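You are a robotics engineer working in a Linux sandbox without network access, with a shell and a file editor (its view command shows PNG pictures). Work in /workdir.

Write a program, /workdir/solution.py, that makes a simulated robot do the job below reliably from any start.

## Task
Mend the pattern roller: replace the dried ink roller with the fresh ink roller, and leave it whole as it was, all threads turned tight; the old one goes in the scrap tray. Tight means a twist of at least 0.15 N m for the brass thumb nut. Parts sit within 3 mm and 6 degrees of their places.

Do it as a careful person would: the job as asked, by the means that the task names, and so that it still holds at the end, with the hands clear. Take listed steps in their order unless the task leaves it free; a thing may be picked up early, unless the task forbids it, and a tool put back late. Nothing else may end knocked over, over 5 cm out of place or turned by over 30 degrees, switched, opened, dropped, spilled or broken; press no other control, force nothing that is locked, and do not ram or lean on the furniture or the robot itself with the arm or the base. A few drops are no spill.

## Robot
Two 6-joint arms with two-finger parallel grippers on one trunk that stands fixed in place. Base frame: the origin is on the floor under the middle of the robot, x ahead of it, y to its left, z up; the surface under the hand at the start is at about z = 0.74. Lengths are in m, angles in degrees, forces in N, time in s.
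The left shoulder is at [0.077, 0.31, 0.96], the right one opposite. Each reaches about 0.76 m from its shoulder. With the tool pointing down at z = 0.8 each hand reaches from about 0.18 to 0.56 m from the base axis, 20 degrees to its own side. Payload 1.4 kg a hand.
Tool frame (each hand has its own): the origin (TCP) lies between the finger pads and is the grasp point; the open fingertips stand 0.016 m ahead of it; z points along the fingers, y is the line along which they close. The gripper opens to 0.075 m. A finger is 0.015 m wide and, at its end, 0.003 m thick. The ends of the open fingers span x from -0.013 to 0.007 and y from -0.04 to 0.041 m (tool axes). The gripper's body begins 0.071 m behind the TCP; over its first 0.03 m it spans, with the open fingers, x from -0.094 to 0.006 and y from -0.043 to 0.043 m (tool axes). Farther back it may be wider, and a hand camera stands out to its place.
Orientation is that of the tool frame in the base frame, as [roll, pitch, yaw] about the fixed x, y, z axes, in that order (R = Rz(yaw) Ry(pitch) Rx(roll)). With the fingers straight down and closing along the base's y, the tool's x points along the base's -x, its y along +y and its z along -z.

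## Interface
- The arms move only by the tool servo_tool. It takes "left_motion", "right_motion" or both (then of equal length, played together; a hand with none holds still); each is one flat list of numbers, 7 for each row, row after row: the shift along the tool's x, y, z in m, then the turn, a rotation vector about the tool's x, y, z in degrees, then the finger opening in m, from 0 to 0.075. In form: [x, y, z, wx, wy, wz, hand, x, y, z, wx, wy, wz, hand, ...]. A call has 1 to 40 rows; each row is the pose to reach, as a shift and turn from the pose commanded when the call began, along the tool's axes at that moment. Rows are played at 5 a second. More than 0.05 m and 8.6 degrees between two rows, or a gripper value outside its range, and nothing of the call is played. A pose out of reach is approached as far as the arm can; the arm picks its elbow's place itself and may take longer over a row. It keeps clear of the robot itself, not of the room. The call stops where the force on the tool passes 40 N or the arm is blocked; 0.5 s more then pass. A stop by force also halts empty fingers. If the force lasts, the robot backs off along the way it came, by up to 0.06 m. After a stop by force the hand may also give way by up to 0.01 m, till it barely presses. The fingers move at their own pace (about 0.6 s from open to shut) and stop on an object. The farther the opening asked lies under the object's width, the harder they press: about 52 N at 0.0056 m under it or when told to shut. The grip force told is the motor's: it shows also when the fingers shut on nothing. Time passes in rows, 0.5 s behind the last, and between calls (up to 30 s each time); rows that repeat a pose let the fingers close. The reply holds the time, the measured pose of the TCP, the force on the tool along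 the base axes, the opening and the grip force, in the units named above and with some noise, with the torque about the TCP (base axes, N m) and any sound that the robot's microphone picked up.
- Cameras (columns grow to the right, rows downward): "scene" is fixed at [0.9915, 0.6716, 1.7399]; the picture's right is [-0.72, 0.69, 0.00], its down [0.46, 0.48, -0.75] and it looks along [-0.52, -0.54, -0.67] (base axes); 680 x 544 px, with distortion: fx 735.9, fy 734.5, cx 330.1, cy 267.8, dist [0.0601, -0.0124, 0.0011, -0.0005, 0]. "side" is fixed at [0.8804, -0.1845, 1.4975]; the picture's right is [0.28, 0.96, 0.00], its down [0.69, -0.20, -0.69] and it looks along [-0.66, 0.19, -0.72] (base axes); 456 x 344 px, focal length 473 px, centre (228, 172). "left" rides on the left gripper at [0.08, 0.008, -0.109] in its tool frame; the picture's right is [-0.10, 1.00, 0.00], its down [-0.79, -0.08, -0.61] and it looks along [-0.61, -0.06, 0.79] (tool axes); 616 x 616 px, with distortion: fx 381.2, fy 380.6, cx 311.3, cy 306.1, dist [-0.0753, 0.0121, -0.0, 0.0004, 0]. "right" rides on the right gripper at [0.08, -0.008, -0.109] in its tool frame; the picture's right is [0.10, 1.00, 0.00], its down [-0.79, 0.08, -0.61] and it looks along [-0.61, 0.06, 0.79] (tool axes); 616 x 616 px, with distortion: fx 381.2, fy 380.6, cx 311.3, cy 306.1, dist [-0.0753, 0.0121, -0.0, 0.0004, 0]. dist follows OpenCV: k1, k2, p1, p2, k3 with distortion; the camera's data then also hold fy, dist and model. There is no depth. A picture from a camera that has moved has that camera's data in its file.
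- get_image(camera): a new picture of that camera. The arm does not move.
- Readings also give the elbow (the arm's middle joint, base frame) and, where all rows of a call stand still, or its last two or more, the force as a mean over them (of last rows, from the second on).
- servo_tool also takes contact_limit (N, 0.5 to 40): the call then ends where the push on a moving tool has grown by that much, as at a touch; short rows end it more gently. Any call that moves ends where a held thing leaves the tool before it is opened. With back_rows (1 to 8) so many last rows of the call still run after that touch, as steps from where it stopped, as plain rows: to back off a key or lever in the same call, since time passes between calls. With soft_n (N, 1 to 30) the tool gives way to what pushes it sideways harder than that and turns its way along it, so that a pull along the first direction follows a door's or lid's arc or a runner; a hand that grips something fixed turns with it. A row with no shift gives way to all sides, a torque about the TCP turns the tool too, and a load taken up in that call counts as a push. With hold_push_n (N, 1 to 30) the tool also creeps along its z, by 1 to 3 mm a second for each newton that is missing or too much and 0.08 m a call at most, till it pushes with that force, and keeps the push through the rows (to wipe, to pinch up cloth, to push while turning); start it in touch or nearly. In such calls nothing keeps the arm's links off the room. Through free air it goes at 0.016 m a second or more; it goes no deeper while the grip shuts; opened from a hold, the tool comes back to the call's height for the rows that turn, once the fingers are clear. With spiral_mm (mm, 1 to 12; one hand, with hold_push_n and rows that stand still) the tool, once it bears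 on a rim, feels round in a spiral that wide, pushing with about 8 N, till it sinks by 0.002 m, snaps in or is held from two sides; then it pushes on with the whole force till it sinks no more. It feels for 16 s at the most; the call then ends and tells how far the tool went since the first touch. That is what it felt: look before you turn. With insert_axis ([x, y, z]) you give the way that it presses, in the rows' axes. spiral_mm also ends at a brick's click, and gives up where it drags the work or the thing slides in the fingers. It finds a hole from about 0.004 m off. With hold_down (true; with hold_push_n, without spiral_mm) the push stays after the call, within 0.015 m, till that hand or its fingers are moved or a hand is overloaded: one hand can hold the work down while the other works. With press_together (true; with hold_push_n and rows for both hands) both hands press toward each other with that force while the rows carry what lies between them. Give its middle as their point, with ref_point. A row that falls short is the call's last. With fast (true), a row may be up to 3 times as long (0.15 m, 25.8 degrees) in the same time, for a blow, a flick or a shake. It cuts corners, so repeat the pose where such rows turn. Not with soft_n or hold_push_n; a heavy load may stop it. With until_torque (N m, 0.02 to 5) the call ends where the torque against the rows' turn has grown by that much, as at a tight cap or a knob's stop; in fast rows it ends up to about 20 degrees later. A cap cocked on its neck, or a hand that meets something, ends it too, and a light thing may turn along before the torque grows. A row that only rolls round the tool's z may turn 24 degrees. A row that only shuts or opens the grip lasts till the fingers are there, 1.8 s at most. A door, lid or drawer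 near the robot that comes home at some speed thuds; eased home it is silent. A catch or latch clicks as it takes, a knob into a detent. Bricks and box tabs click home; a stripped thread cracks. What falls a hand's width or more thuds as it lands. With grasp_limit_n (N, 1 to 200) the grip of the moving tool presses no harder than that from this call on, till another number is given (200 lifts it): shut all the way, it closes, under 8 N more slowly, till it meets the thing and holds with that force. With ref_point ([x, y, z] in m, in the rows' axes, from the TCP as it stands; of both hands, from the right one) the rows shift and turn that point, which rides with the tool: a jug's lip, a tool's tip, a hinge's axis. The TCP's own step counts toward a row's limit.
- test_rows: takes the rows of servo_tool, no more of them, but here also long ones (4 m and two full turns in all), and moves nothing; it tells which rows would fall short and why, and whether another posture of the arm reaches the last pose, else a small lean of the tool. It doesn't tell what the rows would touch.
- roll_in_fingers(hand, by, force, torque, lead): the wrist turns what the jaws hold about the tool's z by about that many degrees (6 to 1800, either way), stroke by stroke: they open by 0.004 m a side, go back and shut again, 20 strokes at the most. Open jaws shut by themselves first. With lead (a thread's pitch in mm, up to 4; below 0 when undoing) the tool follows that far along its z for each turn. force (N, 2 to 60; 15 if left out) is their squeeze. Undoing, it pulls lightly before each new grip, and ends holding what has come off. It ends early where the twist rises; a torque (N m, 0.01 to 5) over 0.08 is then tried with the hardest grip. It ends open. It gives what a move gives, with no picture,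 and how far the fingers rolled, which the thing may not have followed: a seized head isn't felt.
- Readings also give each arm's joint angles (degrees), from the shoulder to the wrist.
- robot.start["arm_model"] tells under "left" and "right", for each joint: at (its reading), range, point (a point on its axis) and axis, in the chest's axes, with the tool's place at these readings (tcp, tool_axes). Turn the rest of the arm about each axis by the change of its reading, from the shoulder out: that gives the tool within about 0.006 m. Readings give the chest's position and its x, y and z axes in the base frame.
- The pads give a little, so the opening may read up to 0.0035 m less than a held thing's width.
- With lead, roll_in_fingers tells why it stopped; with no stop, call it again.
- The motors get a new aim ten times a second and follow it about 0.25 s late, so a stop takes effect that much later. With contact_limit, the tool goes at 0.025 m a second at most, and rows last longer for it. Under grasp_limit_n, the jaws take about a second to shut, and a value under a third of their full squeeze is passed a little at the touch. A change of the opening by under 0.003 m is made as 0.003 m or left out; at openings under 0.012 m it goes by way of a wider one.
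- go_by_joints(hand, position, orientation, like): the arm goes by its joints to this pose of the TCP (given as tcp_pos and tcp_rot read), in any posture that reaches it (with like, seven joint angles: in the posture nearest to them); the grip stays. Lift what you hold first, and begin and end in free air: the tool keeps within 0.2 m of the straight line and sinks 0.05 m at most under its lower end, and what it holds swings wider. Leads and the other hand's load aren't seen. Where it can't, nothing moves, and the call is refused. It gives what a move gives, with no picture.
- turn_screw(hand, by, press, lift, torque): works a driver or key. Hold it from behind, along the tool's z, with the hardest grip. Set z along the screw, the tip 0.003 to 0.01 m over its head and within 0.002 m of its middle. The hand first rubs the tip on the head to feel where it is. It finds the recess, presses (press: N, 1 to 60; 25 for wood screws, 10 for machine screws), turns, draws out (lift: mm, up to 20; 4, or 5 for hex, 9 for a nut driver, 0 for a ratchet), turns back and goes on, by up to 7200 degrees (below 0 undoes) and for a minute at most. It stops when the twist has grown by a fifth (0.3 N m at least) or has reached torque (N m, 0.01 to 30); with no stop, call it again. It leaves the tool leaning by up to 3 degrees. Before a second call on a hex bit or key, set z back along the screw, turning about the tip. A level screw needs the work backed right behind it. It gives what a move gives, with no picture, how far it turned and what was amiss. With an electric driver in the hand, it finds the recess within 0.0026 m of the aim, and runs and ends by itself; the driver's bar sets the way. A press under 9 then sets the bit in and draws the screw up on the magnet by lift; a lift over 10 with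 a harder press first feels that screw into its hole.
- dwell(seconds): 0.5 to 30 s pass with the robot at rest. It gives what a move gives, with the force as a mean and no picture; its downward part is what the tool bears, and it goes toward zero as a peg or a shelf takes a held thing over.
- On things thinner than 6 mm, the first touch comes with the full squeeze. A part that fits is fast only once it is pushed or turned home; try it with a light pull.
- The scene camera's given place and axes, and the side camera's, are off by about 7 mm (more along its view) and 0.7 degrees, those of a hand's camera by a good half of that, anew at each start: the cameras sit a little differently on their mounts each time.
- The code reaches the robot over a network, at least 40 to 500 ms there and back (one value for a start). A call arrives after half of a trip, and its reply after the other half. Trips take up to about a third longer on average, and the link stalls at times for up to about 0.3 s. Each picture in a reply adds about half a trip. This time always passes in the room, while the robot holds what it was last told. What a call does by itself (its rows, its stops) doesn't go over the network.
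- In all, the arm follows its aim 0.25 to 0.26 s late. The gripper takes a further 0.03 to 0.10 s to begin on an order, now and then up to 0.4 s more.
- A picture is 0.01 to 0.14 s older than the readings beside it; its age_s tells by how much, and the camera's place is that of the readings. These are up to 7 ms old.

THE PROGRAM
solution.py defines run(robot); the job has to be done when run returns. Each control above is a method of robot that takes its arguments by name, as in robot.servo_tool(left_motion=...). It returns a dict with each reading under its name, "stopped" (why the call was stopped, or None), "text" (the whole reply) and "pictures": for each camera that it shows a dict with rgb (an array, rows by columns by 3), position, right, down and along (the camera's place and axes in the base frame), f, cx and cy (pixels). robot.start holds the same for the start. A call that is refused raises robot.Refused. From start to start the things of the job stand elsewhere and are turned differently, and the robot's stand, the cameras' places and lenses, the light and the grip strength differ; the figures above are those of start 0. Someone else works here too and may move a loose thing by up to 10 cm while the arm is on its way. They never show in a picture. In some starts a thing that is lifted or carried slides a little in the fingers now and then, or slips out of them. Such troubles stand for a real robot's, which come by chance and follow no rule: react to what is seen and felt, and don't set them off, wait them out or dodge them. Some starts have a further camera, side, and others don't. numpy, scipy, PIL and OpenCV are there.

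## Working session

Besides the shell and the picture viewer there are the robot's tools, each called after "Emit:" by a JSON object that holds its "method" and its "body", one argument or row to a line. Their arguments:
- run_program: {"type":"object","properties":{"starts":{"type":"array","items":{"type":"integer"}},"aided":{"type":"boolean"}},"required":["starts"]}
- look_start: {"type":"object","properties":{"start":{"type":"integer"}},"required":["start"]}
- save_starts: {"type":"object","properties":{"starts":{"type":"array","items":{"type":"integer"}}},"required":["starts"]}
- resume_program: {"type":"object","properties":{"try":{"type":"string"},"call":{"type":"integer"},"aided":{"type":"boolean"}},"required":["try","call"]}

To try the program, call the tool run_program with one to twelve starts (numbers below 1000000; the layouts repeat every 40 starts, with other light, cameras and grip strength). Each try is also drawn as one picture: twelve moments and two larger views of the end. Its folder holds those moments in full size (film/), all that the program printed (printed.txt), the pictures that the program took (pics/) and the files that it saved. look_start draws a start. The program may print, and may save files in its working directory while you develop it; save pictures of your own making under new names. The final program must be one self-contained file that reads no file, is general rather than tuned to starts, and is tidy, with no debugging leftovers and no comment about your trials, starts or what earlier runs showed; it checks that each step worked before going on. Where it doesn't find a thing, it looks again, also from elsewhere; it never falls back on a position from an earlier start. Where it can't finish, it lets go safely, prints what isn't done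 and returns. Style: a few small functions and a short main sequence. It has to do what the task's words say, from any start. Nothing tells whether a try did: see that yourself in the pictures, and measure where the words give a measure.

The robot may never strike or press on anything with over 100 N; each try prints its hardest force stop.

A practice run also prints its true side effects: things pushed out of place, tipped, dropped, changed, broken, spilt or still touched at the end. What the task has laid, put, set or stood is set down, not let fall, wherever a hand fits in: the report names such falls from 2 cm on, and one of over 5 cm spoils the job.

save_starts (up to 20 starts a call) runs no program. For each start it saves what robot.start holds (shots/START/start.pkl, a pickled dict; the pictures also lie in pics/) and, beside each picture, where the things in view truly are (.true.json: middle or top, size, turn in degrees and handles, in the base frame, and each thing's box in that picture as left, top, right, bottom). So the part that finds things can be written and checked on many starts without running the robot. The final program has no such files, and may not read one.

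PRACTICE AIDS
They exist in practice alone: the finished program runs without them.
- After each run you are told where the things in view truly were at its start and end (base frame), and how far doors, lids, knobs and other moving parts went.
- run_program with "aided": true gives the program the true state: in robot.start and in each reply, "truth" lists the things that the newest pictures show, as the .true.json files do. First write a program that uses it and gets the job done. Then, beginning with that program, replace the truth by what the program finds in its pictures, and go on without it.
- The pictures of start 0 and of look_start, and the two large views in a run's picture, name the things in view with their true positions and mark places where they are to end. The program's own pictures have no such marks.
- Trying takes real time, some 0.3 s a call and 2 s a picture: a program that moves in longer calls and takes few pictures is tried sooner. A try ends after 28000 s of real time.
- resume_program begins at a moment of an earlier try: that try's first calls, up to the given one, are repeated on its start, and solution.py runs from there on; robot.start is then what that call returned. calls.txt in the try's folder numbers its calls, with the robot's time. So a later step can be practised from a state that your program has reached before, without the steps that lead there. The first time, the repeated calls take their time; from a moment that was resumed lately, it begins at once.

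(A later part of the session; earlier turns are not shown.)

```bash
cd /workdir; ls; ls dev; wc -l dev/p_*.py solution.py; cat dev/mk.sh; cat dev/p_geom.py dev/p_track.py
```

```text
dev
pics
runs
shots
solution.py
start0
tab.py
v
ba.py
base.py
common.py
devlib.py
e1.py
e2.py
e3.py
e4.py
e5.py
e6.py
fing.pkl
geo.py
kin.py
last.sh
load.py
mk.sh
model0.py
mont.py
old_geom.py
old_hand.py
old_model.py
old_track.py
p_bench.py
p_geom.py
p_hand.py
p_job.py
p_model.py
p_plan.py
p_track.py
par.sh
rec.py
t1.py
t10.py
t11.py
t12.py
t13.py
t14.py
t15.py
t2.py
t3.py
t4.py
t5.py
t6.py
t7.py
t8.py
t9.py
views.pkl
vis0.py
   122 dev/p_bench.py
    75 dev/p_geom.py
   180 dev/p_hand.py
   318 dev/p_job.py
    96 dev/p_model.py
   132 dev/p_plan.py
   212 dev/p_track.py
  1176 solution.py
  2311 total
cd /workdir/dev; cat p_geom.py p_track.py p_model.py p_hand.py p_bench.py p_plan.py p_job.py $1 devlib.py rec.py > ../solution.py; cd ..; python3 -c "import solution"
from collections import namedtuple

import cv2
import numpy as np
from scipy.ndimage import gaussian_filter1d
from scipy.spatial import ConvexHull
from scipy.spatial.transform import Rotation

MM = 0.001
DEG = np.pi / 180
UP = np.array([0.0, 0.0, 1.0])
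HERE = np.eye(4)
inv = np.linalg.inv
norm = np.linalg.norm


class Trouble(Exception):
    """A step that can't be finished."""


# ---------------------------------------------------------------- poses

def turn(vector):
    return cv2.Rodrigues(np.asarray(vector, float))[0]


def turn_of(matrix):
    return Rotation.from_matrix(matrix[:3, :3]).as_rotvec()


def pose(place=(0, 0, 0), axes=np.eye(3)):
    matrix = np.eye(4)
    matrix[:3, :3], matrix[:3, 3] = axes, place
    return matrix


def standing(place, yaw=0.0, tilt=0.0):
    return pose(place, turn(UP * yaw * DEG) @ turn([0, tilt * DEG, 0]))


def apply(matrix, points):
    return np.asarray(points) @ matrix[:3, :3].T + matrix[:3, 3]


def twist(step, pivot):
    """The motion that shifts by step[:3] and turns by step[3:], in the axes of the pivot pose."""
    return pivot @ pose(step[:3], turn(step[3:])) @ inv(pivot)


def shifted(place, step):
    return pose(place[:3, 3] + step[:3], turn(step[3:]) @ place[:3, :3])


def gap(goal, now):
    """The step by which one pose is shifted to another."""
    return np.r_[goal[:3, 3] - now[:3, 3], turn_of(goal[:3, :3] @ now[:3, :3].T)]


def raised(place, height):
    return pose(UP * height) @ place


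def bearing(vector):
    return np.arctan2(vector[1], vector[0]) / DEG


def tilt_of(place):
    return np.arccos(min(abs(place[2, 2]), 1)) / DEG


def spread(*values):
    """Expected errors: three shifts in mm and three turns in degrees."""
    return np.array(values) * np.repeat([MM, DEG], 3)


# ---------------------------------------------------------------- fitting shapes to pictures

class Solid:
    """A convex shape. `paint` weighs log(r, g, b) so that the shape stands out by about 1."""

    def __init__(self, points, paint=None, weight=1.0, hollow=False):
        self.points, self.paint, self.weight, self.hollow = np.array(points, float), paint, weight, hollow
        self.faces = np.unique(ConvexHull(self.points).equations.round(7), axis=0)
        random = np.random.default_rng(0)
        ends, share = self.points[random.integers(len(points), size=(2, 200))], random.random((200, 1))
        self.cloud = np.vstack([self.points, ends[0] * share + ends[1] * (1 - share)])

    def rim(self, place, eye):
        """Pairs of corner numbers round the outline, as seen from above."""
        rays = apply(place, self.points) - eye
        flat = rays[:, :2] / np.maximum(-rays[:, 2:], MM)
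        ring = ConvexHull(flat).vertices
        return np.c_[ring, np.roll(ring, -1)]

    def hides(self, place, eye, points):
        eye, points = apply(inv(place), eye), apply(inv(place), points)
        depth = points @ self.faces[:, :3].T + self.faces[:, 3] + 0.3 * MM
        rate = (eye - points) @ self.faces[:, :3].T + 1e-12
        cross = -depth / rate
        enter = np.where(rate < 0, cross, 0).max(1)
        return np.maximum(enter, 0) < np.where(rate > 0, cross, 1).min(1)


class Picture:
    """One picture with its lens; `place` is the camera's pose in the frame one works in."""

    def __init__(self, data):
        self.rgb = data["rgb"].astype(np.float32)
        self.log = np.log(cv2.GaussianBlur(self.rgb, (0, 0), 0.8) + 12)
        self.focus = np.array([data["f"], data.get("fy", data["f"])])
        self.centre = np.array([data["cx"], data["cy"]])
        self.dist = np.array(data.get("dist", np.zeros(5)), float)
        axes = np.array([data["right"], data["down"], data["along"]]).T
        self.place = pose(data["position"], Rotation.from_matrix(axes).as_matrix())
        self.free = np.ones(self.rgb.shape[:2], np.uint8)

    def pixels(self, points):
        local = apply(inv(self.place), points)
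        x, y = np.moveaxis(local[..., :2] / np.maximum(local[..., 2:], MM), -1, 0).clip(-1.5, 1.5)
        k1, k2, p1, p2, k3 = self.dist
        r = x * x + y * y
        gain = 1 + r * (k1 + r * (k2 + r * k3))
        bent = [x * gain + 2 * p1 * x * y + p2 * (r + 2 * x * x),
                y * gain + p1 * (r + 2 * y * y) + 2 * p2 * x * y]
        return np.stack(bent, -1) * self.focus + self.centre

    def on_level(self, pixels, height):
        """Where the rays through these pixels meet a level plane."""
        flat = (np.reshape(pixels, (-1, 1, 2)) - self.centre) / self.focus
        flat = cv2.undistortPoints(flat, np.eye(3), self.dist).reshape(-1, 2)
        rays = np.c_[flat, np.ones(len(flat))] @ self.place[:3, :3].T
        eye = self.place[:3, 3]
        return eye + rays * ((height - eye[2]) / np.minimum(rays[:, 2], -0.02))[:, None]

    def shows(self, pixels, margin=4):
        size = np.array(self.free.shape[::-1])
        u, v = np.clip(pixels, 0, size - 1).astype(int).T
        return ((pixels > margin) & (pixels < size - 1 - margin)).all(1) & (self.free[v, u] > 0)

    def blobs(self, colour, height):
        """Middle, bearing and spread on a level plane of the largest patches of this colour."""
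        red, green, blue = np.moveaxis(self.log, -1, 0)
        tones = np.stack([red - green, blue - green, green - np.percentile(green, 75)], -1)
        like = (norm((tones - colour[0]) / colour[1], axis=2) < 1) & (self.free > 0)
        _, labels, stats, _ = cv2.connectedComponentsWithStats(like.astype(np.uint8))
        for label in 1 + np.argsort(-stats[1:, 4])[:12]:
            if stats[label, 4] >= 12:
                points = self.on_level(np.argwhere(labels == label)[:, ::-1], height)
                sizes, axes = np.linalg.eigh(np.cov(points[:, :2].T))
                yield points.mean(0), bearing(axes[:, 1]), np.sqrt(sizes[1])

    def mask(self, points, margin=3):
        """Leaves out the part of the picture that these points span."""
        hull = cv2.convexHull(self.pixels(points).round().astype(np.int32))
        cv2.fillConvexPoly(self.free, hull, 0)
        cv2.polylines(self.free, [hull], True, 0, 2 * margin)

    @staticmethod
    def read(image, pixels):
        u, v = np.moveaxis(pixels.astype(np.float32), -1, 0)
        return cv2.remap(image, u, v, cv2.INTER_LINEAR, borderMode=cv2.BORDER_REPLICATE)


class Outline:
    """Points along the visible outline of placed solids, with their outward normals in a picture."""

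    def __init__(self, picture, solids, others=(), spacing=3.0):
        eye, rows = picture.place[:3, 3], []
        for number, (solid, place) in enumerate(solids):
            if solid.paint is None:
                continue
            pairs = solid.rim(place, eye)
            a, b = apply(place, solid.points[pairs.T])
            length = norm(b - a, axis=1) / norm((a + b) / 2 - eye, axis=1) * picture.focus[0]
            ends = np.r_[0, np.cumsum(length)]
            at = np.arange(spacing / 2, ends[-1], spacing)
            side = np.searchsorted(ends, at) - 1
            share = (at - ends[side]) / length[side]
            along = (b - a)[side]
            rows.append(np.c_[a[side] + along * share[:, None], along / norm(along, axis=1)[:, None],
                              np.tile([*solid.paint, solid.weight, number], (len(at), 1)),
                              pairs[side], share])
        rows = np.vstack(rows)
        rows = rows[picture.shows(picture.pixels(rows[:, :3]))]
        for solid, place in [*solids, *others]:
            if len(rows) and not solid.hollow:
                rows = rows[~solid.hides(place, eye, rows[:, :3])]
        self.points, self.paint, self.weight = rows[:, :3], rows[:, 6:9], rows[:, 9]
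        self.number, self.source = rows[:, 10].astype(int), rows[:, 11:]
        self.pixels = picture.pixels(self.points)
        along = picture.pixels(self.points + rows[:, 3:6] * 1e-5) - self.pixels
        self.normal = np.c_[-along[:, 1], along[:, 0]] / (norm(along, axis=1)[:, None] + 1e-12)
        self.picture = picture

    def slopes(self, pivot):
        """How far each point moves outward, in pixels, for each part of a twist about the pivot."""
        moved = [self.picture.pixels(apply(twist(step, pivot), self.points)) for step in np.eye(6) * 1e-5]
        return np.einsum("knc,nc->nk", moved - self.pixels, self.normal) / 1e-5

    def across(self, image, offsets):
        pixels = self.pixels[:, None] + self.normal[:, None] * offsets[..., None]
        return self.picture.read(image, pixels)

    def contrast(self, reach):
        """How much each place across the outline looks like the solid's edge, from 0 to 1."""
        offsets = np.arange(-reach - 2.0, reach + 3)
        level = np.einsum("ntc,nc->nt", self.across(self.picture.log, offsets), self.paint)
        free = self.across(self.picture.free, offsets)
        return ((level[:, :-4] - level[:, 4:]) * free[:, :-4] * free[:, 4:] * 1.5 - 0.2).clip(0, 1)

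    def edges(self):
        """The edge's offset at each point to a fraction of a pixel, and how clear that edge is."""
        offsets = np.arange(-5, 5.1, 0.5)
        strip = gaussian_filter1d(self.across(self.picture.rgb, offsets), 1.2, axis=1)
        level = np.einsum("ntc,nc->nt", np.log(strip + 12), self.paint)
        change = strip[:, 2:] - strip[:, :-2]
        strength = norm(change, axis=2) * ((level[:, :-4] - level[:, 4:]) * 3).clip(0, 1)[
            :, np.r_[0, :len(offsets) - 4, -1]]
        rows = np.arange(len(strip))
        best = 3 + (strength * np.exp(-(offsets[1:-1] / 4) ** 2))[:, 3:-3].argmax(1)
        a, b, c = (norm(change[rows, best + k], axis=1) for k in (-1, 0, 1))
        shift = ((a - c) / np.minimum(2 * (a - 2 * b + c), -1e-6)).clip(-1, 1)
        drop = level[rows, best - 3] - level[rows, best + 5]
        return offsets[best + 1] + shift * 0.5, (drop * 3 - 0.5).clip(0, 1)


def search(outline, slopes, spread, reach):
    """The twist that lays the outline best on edges up to `reach` pixels away."""
    score = outline.contrast(reach) * outline.weight[:, None]
    rows, random = np.arange(len(score)), np.random.default_rng(0)
    best, width = np.zeros((1, len(spread))), reach / 4
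    bend = slopes.T @ (slopes * outline.weight[:, None]) / outline.weight.sum()
    while width > 0.8:
        smooth = np.pad(gaussian_filter1d(score, width, axis=1), ((0, 0), (1, 1)))
        root = np.linalg.cholesky(inv(bend / (1.3 * width) ** 2 + np.diag(spread ** -2.0)))
        for _ in range(3):
            tries = best[random.integers(len(best), size=300)] + random.normal(size=(300, len(spread))) @ root.T
            tries = np.vstack([best, tries])
            where = (tries @ slopes.T + reach + 1.5).clip(0, 2 * reach + 2).astype(int)
            value = smooth[rows, where].sum(1) * np.exp(-0.01 * ((tries / spread) ** 2).sum(1))
            best = tries[np.argsort(-value)[:12]]
        width /= 1.7
    return best[0]


class Fit:
    """Moves bodies till their outlines lie on a picture's edges.

    A body is (placed solids, pivot pose, spread); the first one carries the others along.
    `motions` are the results, `match` is the share of the outline that found its edge.
    """

    def __init__(self, picture, bodies, reach=0, others=()):
        self.bodies, self.motions = bodies, [HERE] * len(bodies)
        self.owner = np.repeat(np.arange(len(bodies)), [len(body[0]) for body in bodies])
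        self.spread = np.concatenate([body[2] for body in bodies]) + 1e-7
        for span, cut in [(reach, 0), (reach // 3, 0), (0, 3.0), (0, 1.8), (0, 1.2)]:
            if not cut and span < 4:
                continue
            totals = [self.motions[0]] + [self.motions[0] @ motion for motion in self.motions[1:]]
            solids = [(solid, total @ place) for total, body in zip(totals, bodies) for solid, place in body[0]]
            self.outline = outline = Outline(picture, solids, others, 4.0 if span else 2.5)
            if len(outline.points) < 8:
                self.match = self.seen = 0
                return
            slopes = np.hstack([outline.slopes(total @ body[1]) * (self.owner[outline.number, None] * k == k * k)
                                for k, (total, body) in enumerate(zip(totals, bodies))])
            steps = search(outline, slopes, self.spread, span) if span else self.refine(slopes, cut)
            self.motions = [motion @ twist(step, body[1])
                            for motion, step, body in zip(self.motions, steps.reshape(-1, 6), bodies)]

    def refine(self, slopes, cut):
        so_far = np.concatenate([gap(inv(body[1]) @ motion @ body[1], HERE)
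                                 for motion, body in zip(self.motions, self.bodies)])
        offset, clear = self.outline.edges()
        step = np.zeros(len(so_far))
        for _ in range(6):
            miss = offset - slopes @ step
            weight = self.outline.weight * clear * (1 - (miss / cut).clip(-1, 1) ** 2) ** 2
            bend = slopes.T @ (slopes * weight[:, None]) + np.diag(self.spread ** -2.0)
            step = np.linalg.solve(bend, slopes.T @ (weight * offset) - so_far / self.spread ** 2)
        self.found = (abs(miss) < 1.2) & (clear > 0.3)
        self.match, self.seen = self.found.mean(), self.found.sum()
        self.doubt = np.sqrt(np.diag(inv(bend)))
        return step
```

```bash
cd /workdir; cat dev/p_model.py dev/p_hand.py
```

```text
# ---------------------------------------------------------------- the things, in the work frame
# Its origin lies on the board's top under the ink roller's axle, y runs from handle to wheel.
# Shapes are given in mm.

TEAL, PURPLE, RED = np.array([[-1, 0.5, 0.5], [0, -1.2, 1.2], [1, -0.5, -0.5]])
WOOD, BROWN, BRASS = np.array([[1.7, 1.7, -3.4], [1.2, -0.2, -2], [0, 1.2, -1.2]])
WHITE, DARK, SHADE = np.array([[-0.6, 1, 0], [-0.4, -0.4, -0.4], [0, -1, -1]])
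MAUVE = np.array([-1.5, -1, 1.3])


def prism(outline, low, high):
    return np.vstack([np.c_[outline, np.full(len(outline), z)] for z in (low, high)]) * MM


def box(x0, x1, y0, y1, low, high):
    return prism([(x0, y0), (x1, y0), (x1, y1), (x0, y1)], low, high)


def arc(radius, x=0, y=0, start=0, end=352.5):
    angles = np.arange(start, end + 1, 7.5) * DEG
    return np.c_[x + radius * np.cos(angles), y + radius * np.sin(angles)]


def disc(radius, height, y=0):
    return prism(arc(radius, 0, y), height - 0.01, height)


def roller(paint):
    ends = [Solid(disc(radius, z), colour) for z in (-13, 13) for radius, colour in ((7, -1.5 * DARK), (4.3, DARK))]
    return [Solid(prism(arc(14.5), -12.5, 12.5), paint), *ends]


TABLE = -9 * MM
STUD = -45
EDGES = (-160, 39.8, -271.2, 168.8)
CHEEK = np.vstack([arc(8, 8, 51.8, 0, 90), arc(8, -8, 51.8, 90, 180), arc(16, 0, -48.6, 180, 360)])
SQUARE = np.vstack([arc(12, 30.7 * x, 30.7 * y, start, start + 90)
                    for x, y, start in ((1, 1, 0), (-1, 1, 90), (-1, -1, 180), (1, -1, 270))])
SHAPES = {
    "board": [Solid(box(*EDGES, -9, 0), WOOD, 0.3), Solid(prism(arc(3.5, -80.4, 119.1), 0, 11), BROWN, 2),
              *(Solid(box(-115.4, -65.5, y, y + 6.7, 0, 7.7), BROWN) for y in (-75.1, 5.3)),
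              *(Solid(box(x, x + 8, y, y + 18, 0, 6.9), BROWN) for x in (-24.4, 16.4) for y in (-55.7, 33))],
    "frame": [Solid(disc(25.3, 33.5, 44), WHITE), Solid(prism(arc(28.5, 0, 44), 8, 33)),
              Solid(prism(CHEEK, 0, 6), TEAL, 0.5), Solid(box(-13, 13, -58.8, -33.2, 6, 35), TEAL, 0.5),
              Solid(prism(arc(3, 0, STUD), 36, 52.5), -TEAL), Solid(box(-13, 13, -156, -58, 8, 34)),
              *(Solid(prism(arc(3, 0, y), 6, 41)) for y in (0, 44))],
    "plate": [Solid(prism(CHEEK, -3, 3), TEAL), *(Solid(disc(3.1, 3, y), SHADE, 2) for y in (0, 44))],
    "nut": [Solid(prism(arc(11.7), -5, 4.9)), Solid(disc(11.7, 5), BRASS)],
    "old": roller(MAUVE),
    "fresh": roller(PURPLE),
    "tray": [Solid(np.vstack([prism(SQUARE * 0.95, -12, -11), prism(SQUARE, 8.5, 9.5)]), RED, hollow=True),
             Solid(prism(SQUARE * 0.9, -12, -8)),
             *(Solid(box(*sides, 4, 9.5)) for near in (-42, 38)
               for sides in ((near, near + 4, -35, 35), (-35, 35, near, near + 4)))],
}
# Middle and range of log(r / g), log(b / g) and brightness.
COLOURS = {"plate": ([-1.2, 0, -0.3], [0.55, 0.4, 3]), "nut": ([0.3, -1.1, -0.4], [0.35, 0.42, 3]),
           "old": ([0.1, 0.1, -0.55], [0.14, 0.16, 0.45]), "fresh": ([0.5, 0.9, -1], [0.5, 0.55, 3]),
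           "tray": ([1.5, -0.1, -1], [0.55, 0.4, 3])}
HALF = {name: abs(shapes[0].points).max(0) for name, shapes in SHAPES.items()}
SEATS = {"plate": pose(UP * 39 * MM), "nut": pose(np.array([0, STUD, 47]) * MM),
         "old": pose(UP * 21 * MM), "fresh": pose(UP * 21 * MM)}
ROUND = ("nut", "old", "fresh")


def placed(places):
    return [(solid, place) for name, place in places.items() for solid in SHAPES[name]]


class Relief:
    """The height of all that stands on the bench, on a millimetre grid."""

    def __init__(self, places):
        levels = np.full((1200, 1200), TABLE, np.float32)
        corners = [apply(place, solid.points) for solid, place in placed(places) if not solid.hollow]
        for points in sorted(corners, key=lambda points: points[:, 2].max()):
            cv2.fillConvexPoly(levels, cv2.convexHull(self.cells(points)), points[:, 2].max())
        self.levels = {0: levels}

    @staticmethod
    def cells(points):
        return (points[..., :2] / MM + 600).round().clip(0, 1199).astype(np.int32)

    def over(self, points, margin=0):
        """How high the points stand over what lies within `margin` mm of them."""
        if margin not in self.levels:
            patch = cv2.getStructuringElement(cv2.MORPH_ELLIPSE, (2 * margin + 1, 2 * margin + 1))
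            self.levels[margin] = cv2.dilate(self.levels[0], patch)
        u, v = self.cells(points).T
        return (points[:, 2] - self.levels[margin][v, u]).min()

    def room(self, points):
        """The free space beside the points, in mm."""
        return next((margin for margin in (8, 5, 3, 1) if self.over(points, margin) > 0), 0)


# ---------------------------------------------------------------- the hands

JOINTS = [0, 1, 3, 4, 5, 6]
MOUNTS = {"left": pose([0.08, 0.008, -0.1094], turn(np.array([-28.43, -31.38, 91.76]) * DEG)),
          "right": pose([0.08, -0.008, -0.1094], turn(np.array([-30.56, -27.73, 81.09]) * DEG))}
FINGER = np.array([(-32.09, 1.14, -16.14), (-17.22, 0.13, 0.37), (-4.6, 0.15, 14.4), (5.81, 0.17, 14.34),
                   (6.42, 2.71, 14.49), (6.64, 7.55, -13.21), (6.76, 20.94, -45.44),
                   (7, 30, -65), (-45, 2, -60), (-6, 0, 16), (-6, 3, 16), (6.5, 0, 16), (6.5, 3, 16)]) * MM
FINGER_CLOUD = Solid(FINGER).cloud
BODY_CLOUD = np.vstack([Solid(box(-94, 8, -50, 50, -130, -68)).cloud,
                        apply(MOUNTS["left"], Solid(box(-30, 30, -24, 24, -30, 4)).cloud)])
PINCH = np.array([-1, 0, 9.5]) * MM


def tool(point, yaw, lean):
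    """The tool's pose with the pinch at this point; it leans about the line the fingers close along."""
    axes = standing(point, yaw, -lean)[:3, :3] @ np.diag([-1.0, 1, -1])
    return pose(point - axes @ PINCH, axes)


def yaw_of(place):
    return bearing(np.cross(place[:3, 1], UP))


def fingers(opening, points=FINGER):
    return [(points + [0, opening / 2, 0]) * [1, sign, 1] for sign in (1, -1)]


def gripper(*openings):
    return np.vstack([BODY_CLOUD, *(part for opening in openings for part in fingers(opening, FINGER_CLOUD))])


def between(start, end, share):
    """A pose on the straight way between two, with the hand never turned through its back."""
    swing = UP * (yaw_of(end) - yaw_of(start)) * DEG
    rest = turn_of(turn(-swing) @ end[:3, :3] @ start[:3, :3].T)
    axes = turn(swing * share) @ turn(rest * share) @ start[:3, :3]
    return pose(apply(start, PINCH) * (1 - share) + apply(end, PINCH) * share - axes @ PINCH, axes)


class FingerEdge:
    """A finger's outline as the hand's camera sees it."""
    paint, weight, hollow = DARK, 1.0, True

    def __init__(self, points):
        self.points = points[:7][::-1] if points[0, 1] > 0 else points[:7]

    def rim(self, place, eye):
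        return np.c_[0:6, 1:7]


class Linkage:
    """One arm's joints, for telling what it reaches."""

    def __init__(self, start, side, work):
        model = start["arm_model"][side]
        chest = inv(work) @ pose(start["chest position"], np.transpose(start["chest axes"]))
        self.rest, self.range = np.radians(model["at"])[JOINTS], np.radians(model["range"])[JOINTS]
        self.points = apply(chest, np.array(model["point"])[JOINTS])
        self.axes = np.array(model["axis"])[JOINTS] @ chest[:3, :3].T
        self.axes /= norm(self.axes, axis=1)[:, None]
        self.tool = chest @ pose(model["tcp"], Rotation.from_matrix(np.transpose(model["tool_axes"])).as_matrix())

    def forward(self, angles):
        motion, axes, points = HERE, [], []
        for axis, point, angle in zip(self.axes, self.points, angles - self.rest):
            axes.append(motion[:3, :3] @ axis)
            points.append(apply(motion, point))
            motion = motion @ twist(np.r_[0, 0, 0, axis * angle], pose(point))
        place = motion @ self.tool
        return place, np.c_[np.cross(axes, place[:3, 3] - points), axes].T

    def spare(self, goal):
        """Degrees left to the nearest joint limit or to a stretched elbow; below 0 if out of reach."""
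        angles, scale = self.rest, np.repeat([1, 0.2], 3)
        for _ in range(14):
            place, slopes = self.forward(angles)
            miss, slopes = gap(goal, place) * scale, slopes * scale[:, None]
            if norm(miss) < 0.3 * MM:
                room = np.r_[angles - self.range[:, 0], self.range[:, 1] - angles] / DEG
                return min(room.min(), (angles[2] / DEG - 25) / 2)
            step = np.linalg.solve(slopes.T @ slopes + 1e-4 * np.eye(6), slopes.T @ miss)
            angles = np.clip(angles + step * min(1, 0.6 / abs(step).max()), *self.range.T)
        return -1.0


class Hand:
    """One hand. `read` is its pose by the motors, `error` what its camera adds to that."""

    def __init__(self, robot, side, work):
        self.robot, self.side, self.work, self.reply = robot, side, work, robot.start
        self.linkage = Linkage(robot.start, side, work)
        self.mount, self.error = MOUNTS[side], np.zeros(6)
        self.aim, self.grip, self.checked = self.read, self.opening, self.read
        self.load, self.hold = None, HERE
        self.home = inv(work) @ tool(np.array([0.24, 0.4 if side == "left" else -0.4, 0.96]), 0, 0)

    @property
    def read(self):
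        axes = Rotation.from_euler("xyz", self.reply[self.side + "_tcp_rot"], degrees=True).as_matrix()
        return inv(self.work) @ pose(self.reply[self.side + "_tcp_pos"], axes)

    @property
    def place(self):
        return shifted(self.read, self.error)

    @property
    def opening(self):
        return min(self.reply[self.side + "_opening"], 0.075)

    def command(self, place):
        return shifted(place, -self.error)

    def spare(self, place):
        return self.linkage.spare(self.command(place))

    def play(self, aims, **options):
        rows = []
        for aim in aims:
            step = inv(self.aim) @ aim
            rows += [*step[:3, 3], *turn_of(step) / DEG, self.grip]
        self.reply = self.robot.servo_tool(**{self.side + "_motion": [float(v) for v in rows]}, **options)
        short = self.reply["stopped"] or any("out of reach" in key for key in self.reply)
        self.aim = self.read if short else aims[-1]
        if short: note('   short',[v[:70] for k,v in self.reply.items() if k=='stopped' and v or 'out of reach' in k],*ft(self))  #D
        return not short

    def steer(self, aim, speed=0.1, rest=3, **options):
        """Eases the command along a straight line to this one."""
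        step = gap(aim, self.aim)
        angle = max(norm(step[3:]) / DEG, abs(yaw_of(aim) - yaw_of(self.aim)))
        count = int(np.ceil(1.6 * max(norm(step[:3]) * 5 / speed, angle / 7.5, 0.5)))
        shares = (1 - np.cos(np.arange(1, count + 1) * np.pi / count)) / 2
        aims = [between(self.aim, aim, share) for share in shares] + [aim] * rest
        return all(self.play(aims[at:at + 40], **options) for at in range(0, len(aims), 40))

    def go(self, place, **options):
        return self.steer(self.command(place), **options)

    def rise(self, height, **options):
        return self.steer(raised(self.aim, height), **options)

    def settle(self, place, within=0.6 * MM, tries=6):
        """Corrects the command till the hand has truly come to rest at this place."""
        for _ in range(tries):
            miss = gap(place, self.place)
            if norm(miss[:3] * [1, 1, 0.6]) < within and norm(miss[3:]) < 25 * within:
                return True
            self.steer(shifted(self.aim, 0.6 * miss))
        return False

    def set_grip(self, opening, force=None):
        self.grip = opening
        self.play([self.aim] * (5 if force else 3), **({"grasp_limit_n": force} if force else {}))

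    def picture(self):
        picture = Picture(self.robot.get_image(camera=self.side)["pictures"][self.side])
        picture.place = self.mount
        return picture

    def calibrate(self):
        """Finds how the camera sits on the gripper from the outline of the fingers."""
        edges = [(FingerEdge(points), HERE) for points in fingers(self.opening)]
        fit = Fit(self.picture(), [(edges, self.mount, spread(5, 5, 5, 0.15, 0.15, 0.15))], 36)
        note('calibrate',self.side,fit.match,mmdeg(gap(inv(fit.motions[0]) @ self.mount,self.mount)))  #D
        if fit.match > 0.7:
            self.mount = inv(fit.motions[0]) @ self.mount
        return fit.match > 0.7

    def view(self):
        """A picture placed in the work frame, with the gripper masked out."""
        picture = self.picture()
        for points in fingers(self.opening):
            cv2.fillPoly(picture.free, [picture.pixels(points[:9]).round().astype(np.int32)], 0)
        picture.free[400:] = 0
        picture.free = cv2.erode(picture.free, np.ones((7, 7), np.uint8))
        picture.place = self.place @ self.mount
        return picture
```

```bash
cd /workdir; cat dev/p_bench.py dev/p_plan.py
```

```text
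# ---------------------------------------------------------------- finding things

def find_board(picture, level):
    """The work frame in the picture's own frame, found from the teal side plate."""
    solids, best = placed({"board": HERE, "frame": HERE, **{name: SEATS[name] for name in ("plate", "nut")}}), (0, None)
    for middle, axis, size in picture.blobs(COLOURS["plate"], level + 33 * MM):
        for yaw in (axis - 90, axis + 90) if 18 * MM < size < 55 * MM else ():
            guess = standing(middle, yaw) @ pose(np.array([0, 5, -33]) * MM)
            reach = int(picture.focus[0] * 0.025 / norm(middle - picture.place[:3, 3]))
            fit = Fit(picture, [([(solid, guess @ place) for solid, place in solids], guess,
                                 spread(10, 10, 5, 2, 2, 5))], reach)
            if fit.seen > 60 and fit.match > max(0.5, best[0]):
                best = fit.match, fit.motions[0] @ guess
    note('board',best[0])  #D
    return best[1]


def upended(name, place):
    """The same pose of a thing that is alike both ways up, with its z not pointing down."""
    if place[2, 2] < 0:
        place = place @ standing((0, 0, 0), 0, 180)
    return standing(place[:3, 3], bearing(place[:3, 2]), tilt_of(place)) if name in ROUND else place


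class Bench:
    """What is known of the work: `mounted` parts are placed on the frame, `loose` ones on the bench."""

    def __init__(self, robot):
        self.robot, self.frame, self.loose = robot, HERE, {}
        self.mounted = {name: SEATS[name] for name in ("old", "plate", "nut")}
        self.cameras = [name for name in ("scene", "side") if name in robot.start["pictures"]]
        self.work, self.hands = HERE, []

    @property
    def assembly(self):
        return {"frame": self.frame, **{name: self.frame @ seat for name, seat in self.mounted.items()}}

    def places(self, *without):
        places = {"board": HERE, **self.assembly, **self.loose}
        return {name: place for name, place in places.items() if name not in without}

    def register(self, picture, pivot, doubt, slack=1):
        """Places the picture by the board and the frame; the frame has some play in its cleats."""
        for scale in (doubt, 2 * doubt + 1):
            fit = Fit(picture, [(placed({"board": HERE}), pivot, scale * spread(1.5, 1.5, 1.5, 0.5, 0.5, 0.5)),
                                (placed(self.assembly), self.frame, slack * spread(0.6, 0.8, 0, 0, 0, 0.4))],
                      int(8 * scale), placed(self.loose))
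            note('   fit',scale,fit.match,fit.seen)  #D
            if fit.match > 0.6 and fit.seen > 40:
                picture.place, self.frame = inv(fit.motions[0]) @ picture.place, fit.motions[1] @ self.frame
                return True
        return False

    def look(self, hand):
        """A picture of the hand's camera; it also tells where the hand, the frame and the load are."""
        picture = hand.view()
        if hand.load:
            self.check_load(hand, picture)
        step = gap(hand.read, hand.checked)
        if self.register(picture, hand.place, min(1 + norm(step[:3]) * 15 + norm(step[3:]), 3)):
            hand.error, hand.checked = gap(picture.place @ inv(hand.mount), hand.read), hand.read
        note('look',hand.side,mmdeg(hand.error),'pinch',apply(hand.place,PINCH)*1000,'frame',mmdeg(gap(self.frame,HERE))[[0,1,5]]); keep(self,hand,picture)  #D
        return picture

    def check_load(self, hand, picture):
        """Follows a thing that slides in the fingers, and masks it out of the picture."""
        solids, pivot = placed({hand.load: hand.place @ hand.hold}), hand.place @ pose(PINCH)
        for scale in (1, 5):
            fit = Fit(picture, [(solids, pivot, spread(0.7 * scale, 0.4, 0.7 * scale, 0.5, 2 * scale, 0.5))], 4 * scale)
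            if fit.match > 0.6:
                hand.hold = inv(hand.place) @ fit.motions[0] @ hand.place @ hand.hold
                break
        note('   load',hand.load,scale,fit.match,fit.seen,mmdeg(gap(inv(pivot)@fit.motions[0]@pivot,HERE)),'tilt',tilt_of(hand.place@hand.hold))  #D
        picture.mask(apply(hand.place @ hand.hold, SHAPES[hand.load][0].points))

    def measure(self, picture, name, guess, reach):
        """How well a loose thing fits near this guess, and its pose; what is about level is set on its support."""
        others = self.places(name)
        reach = int(np.clip(picture.focus[0] * reach / norm(guess[:3, 3] - picture.place[:3, 3]), 4, 40))
        fit = Fit(picture, [(placed({name: guess}), pose(guess[:3, 3]), spread(6, 6, 4, 8, 8, 10))], reach, placed(others))
        place = upended(name, fit.motions[0] @ guess)
        if fit.match < 0.45 or fit.seen < 12:
            return 0, place
        level = standing(place[:3, 3], bearing(place[:3, 0]))
        drop = Relief(others).over(apply(level, SHAPES[name][0].cloud * [0.7, 0.7, 1]))
        if tilt_of(place) < 9 and abs(drop) < 8 * MM:
            level[:3, 3] = picture.on_level(picture.pixels(place[:3, 3]), place[2, 3] - drop)[0]
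            firm = Fit(picture, [(placed({name: level}), level, spread(2, 2, 0, 0, 0, 3))], 0, placed(others))
            if firm.match > fit.match - 0.1:
                return firm.match, firm.motions[0] @ level
        return fit.match * (drop > -25 * MM) * 0.95, place

    def track(self, picture, name):
        """Whether a loose thing is still about where it was; its pose is brought up to date."""
        match, place = self.measure(picture, name, self.loose[name], 8 * MM) if name in self.loose else (0, None)
        if name in self.loose: note('   track',name,match,show(place),truth(self,name))  #D
        if match > 0.6:
            self.loose[name] = place
        return match > 0.6

    def spot(self, picture, name):
        """Whether a loose thing shows anywhere in the picture; its pose is brought up to date."""
        best, size = (0.6, None), HALF[name].max()
        for middle, axis, width in picture.blobs(COLOURS[name], HALF[name][2]):
            if norm(middle) > 0.5 or not 0.3 * size < width < 1.3 * size:
                continue
            turns = {"plate": [(axis - 90, 0), (axis + 90, 0)], "tray": [(yaw, 0) for yaw in (0, 22, 45, 67)]}
            for yaw, tilt in turns.get(name, [(0, 0)] + [(yaw, 90) for yaw in range(0, 180, 30)]):
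                best = max(best, self.measure(picture, name, standing(middle, yaw, tilt), 15 * MM), key=lambda x: x[0])
        if best[1] is not None:
            self.loose[name] = best[1]
            note('   spot',name,best[0],show(best[1]),truth(self,name))  #D
        return best[1] is not None

    def overlook(self, data):
        """A picture of a fixed camera, placed in the work frame."""
        picture = Picture(data)
        picture.place = inv(self.work) @ picture.place
        self.register(picture, HERE, 2 if "dist" in data else 3, slack=0)
        return picture


# ---------------------------------------------------------------- choosing how to take and to put

LEANS = (15, 22, 29, 36)
YAWS = range(-150, 151, 20)
BARS = np.array([-90, -30, 10.7]) * MM
Way = namedtuple("Way", "yaw lean depth last_lean askew")
Plan = namedtuple("Plan", "hand way put goal")


def width_of(name, play=0.0):
    return 2 * (HALF[name][0] + play)


def gripper_round(name):
    return gripper(width_of(name), width_of(name, 6 * MM))


def grasp(name, place, way, relief):
    """The tool's pose round a thing, its tips `depth` under the middle or as low as there is room."""
    if name == "plate":
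        take = place @ tool(np.array([0, -2 * MM, 0]), way.yaw, way.lean)
    else:
        square = (bearing(place[:3, 2]) - way.yaw + 90) % 180 - 90
        take = tool(place[:3, 3], way.yaw + square * (tilt_of(place) > 6), way.lean)
    points = apply(take, gripper_round(name))
    depth = place[2, 3] - points[:, 2].min()
    lift = max(depth - way.depth, 1.2 * MM - relief.over(points, 1))
    return raised(take, lift), depth - lift


def ways_to_take(name, place):
    """Each way with the lean that then sets the thing upright, and the tilt that is left."""
    tilted = name in ROUND and tilt_of(place) > 6
    axis = bearing(place[:3, 2])
    depths = {"plate": (5.5, 1.8), "nut": (3.6,)}.get(name, (7 if tilted else 5,))
    for yaw in (-90, 90) if name == "plate" else (axis, axis % 360 - 180) if tilted else YAWS:
        for lean in (-28, -15, 0, *LEANS) if tilted else LEANS:
            upright = lean + tilted * tilt_of(place) * np.cos((axis - yaw) * DEG)
            upright = (upright + 90) % 180 - 90
            last = np.clip(upright, -28, 36)
            yield from (Way(yaw, lean, depth * MM, last, abs(upright - last))
                        for depth in depths if abs(upright - last) < 34)


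def ease(hand, name, place, relief):
    """How much reach and room a hand has to spare at this pose; below 0 where it lacks one."""
    room = relief.room(apply(place, gripper_round(name)))
    spare = hand.spare(raised(place, 15 * MM)) - 2.5 if room else -1
    return -1 if spare < 0 else min(spare, 10) + room


def carrying(name, hold, put, goal):
    """The tool's pose, turned about as `put`, that brings a held thing to its goal."""
    if name == "plate":
        return goal @ inv(hold)
    axis = upended(name, put @ hold)[:3, 2]
    axes = turn(np.cross(axis, UP) * (axis[2] > 0.98)) @ put[:3, :3]
    return pose(goal[:3, 3] - axes @ hold[:3, 3], axes)


def choose(bench, name, goals):
    """The best plan for moving a thing to the first goal that can be reached; None if there is none."""
    place, relief, takes = bench.places()[name], Relief(bench.places(name)), []
    for way in ways_to_take(name, place):
        take, depth = grasp(name, place, way, relief)
        for hand in bench.hands if depth > 1.5 * MM else ():
            merit = ease(hand, name, take, relief)
            if merit >= 0:
                takes.append((merit - 0.25 * (abs(way.lean - 15) + way.askew) + 2 * depth / MM, hand, way, take))
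    for goal in goals:
        plans, known = [], {}
        for merit, hand, way, take in sorted(takes, key=lambda row: -row[0])[:60]:
            for yaw in YAWS if name in ROUND else (way.yaw,):
                put = carrying(name, inv(take) @ place, tool(UP, yaw, way.last_lean), raised(goal, way.askew * MM / 5))
                key = hand, yaw, way[1:], round(take[2, 3] / MM)
                if key not in known:
                    known[key] = ease(hand, name, put, relief)
                if known[key] >= 0:
                    score = merit + known[key] - 0.02 * abs(yaw_of(put) - yaw_of(take)) - 0.005 * abs(yaw)
                    plans.append((score, Plan(hand, way, put, goal)))
        if plans:
            p=max(plans, key=lambda row: row[0]); note('plan',name,p[1].hand.side,np.array(p[1].way)*[1,1,1000,1,1],'put',yaw_of(p[1].put),tilt_of(p[1].put),show(goal),(round(float(p[0])),))  #D
            return max(plans, key=lambda row: row[0])[1]
    return None


def resting_places(bench, name):
    """Free places on the board for a thing, the handiest first; the plate goes on its two bars."""
    taken = bench.places(name)
    grid = [np.array([x, y, HALF[name][2] / MM]) * MM for x in range(-140, -39, 10) for y in range(-230, 141, 10)]
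    if name == "plate":
        spots = [BARS + np.array([x, y, 0]) * MM for x in (0, 8, -8) for y in (0, -10, 10)]
        spots += sorted(grid, key=lambda spot: norm(spot - BARS))
    else:
        spots = sorted(grid, key=lambda spot: norm(spot - SEATS[name][:3, 3]))
        if "plate" in bench.mounted:
            taken["plate"] = pose(BARS)
    relief, margin = Relief(taken), 6 if name == "plate" else 20
    return [pose(spot) for spot in spots if relief.over(SHAPES[name][0].cloud + spot, margin) > -0.5 * MM][:16]


def choose_strokes(bench):
    """The hand, lean and range of yaws that turn the nut farthest at a stroke."""
    point, relief, options = bench.assembly["nut"][:3, 3] + UP * 8 * MM, Relief(bench.places("nut")), []
    for hand in bench.hands:
        for lean in LEANS:
            yaws = [yaw for yaw in range(-120, 121, 10) if hand.spare(tool(point, yaw, lean)) > 5
                    and relief.room(apply(tool(point, yaw, lean), BODY_CLOUD)) > 5]
            span = min(10 * len(yaws) - 10, 140)
            if span > 30:
                options.append((span - 2 * lean + len(yaws), (hand, lean, np.mean(yaws) + np.array([-span, span]) / 2)))
    if not options:
        raise Trouble("neither hand reaches the thumb nut")
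    o=max(options, key=lambda row: row[0])[1]; note('strokes',o[0].side,*o[1:])  #D
    return max(options, key=lambda row: row[0])[1]


def choose_view(bench, point, hands):
    """A hand and its pose from which its camera looks down on this point from well above."""
    for lean, distance in ((0, 0.27), (15, 0.25), (30, 0.25), (-15, 0.3)):
        views = []
        for hand in hands:
            for yaw in (0, -30, 30, -60, 60):
                place = tool(point, yaw, lean)
                place[:3, 3] += point - apply(place @ hand.mount, np.array([0, -0.4, 0.92]) * distance)
                views.append((min(hand.spare(place), 12) - abs(yaw) / 30, hand, place))
        merit, hand, place = max(views, key=lambda row: row[0])
        if merit > 4:
            return hand, place
    return None, None
```

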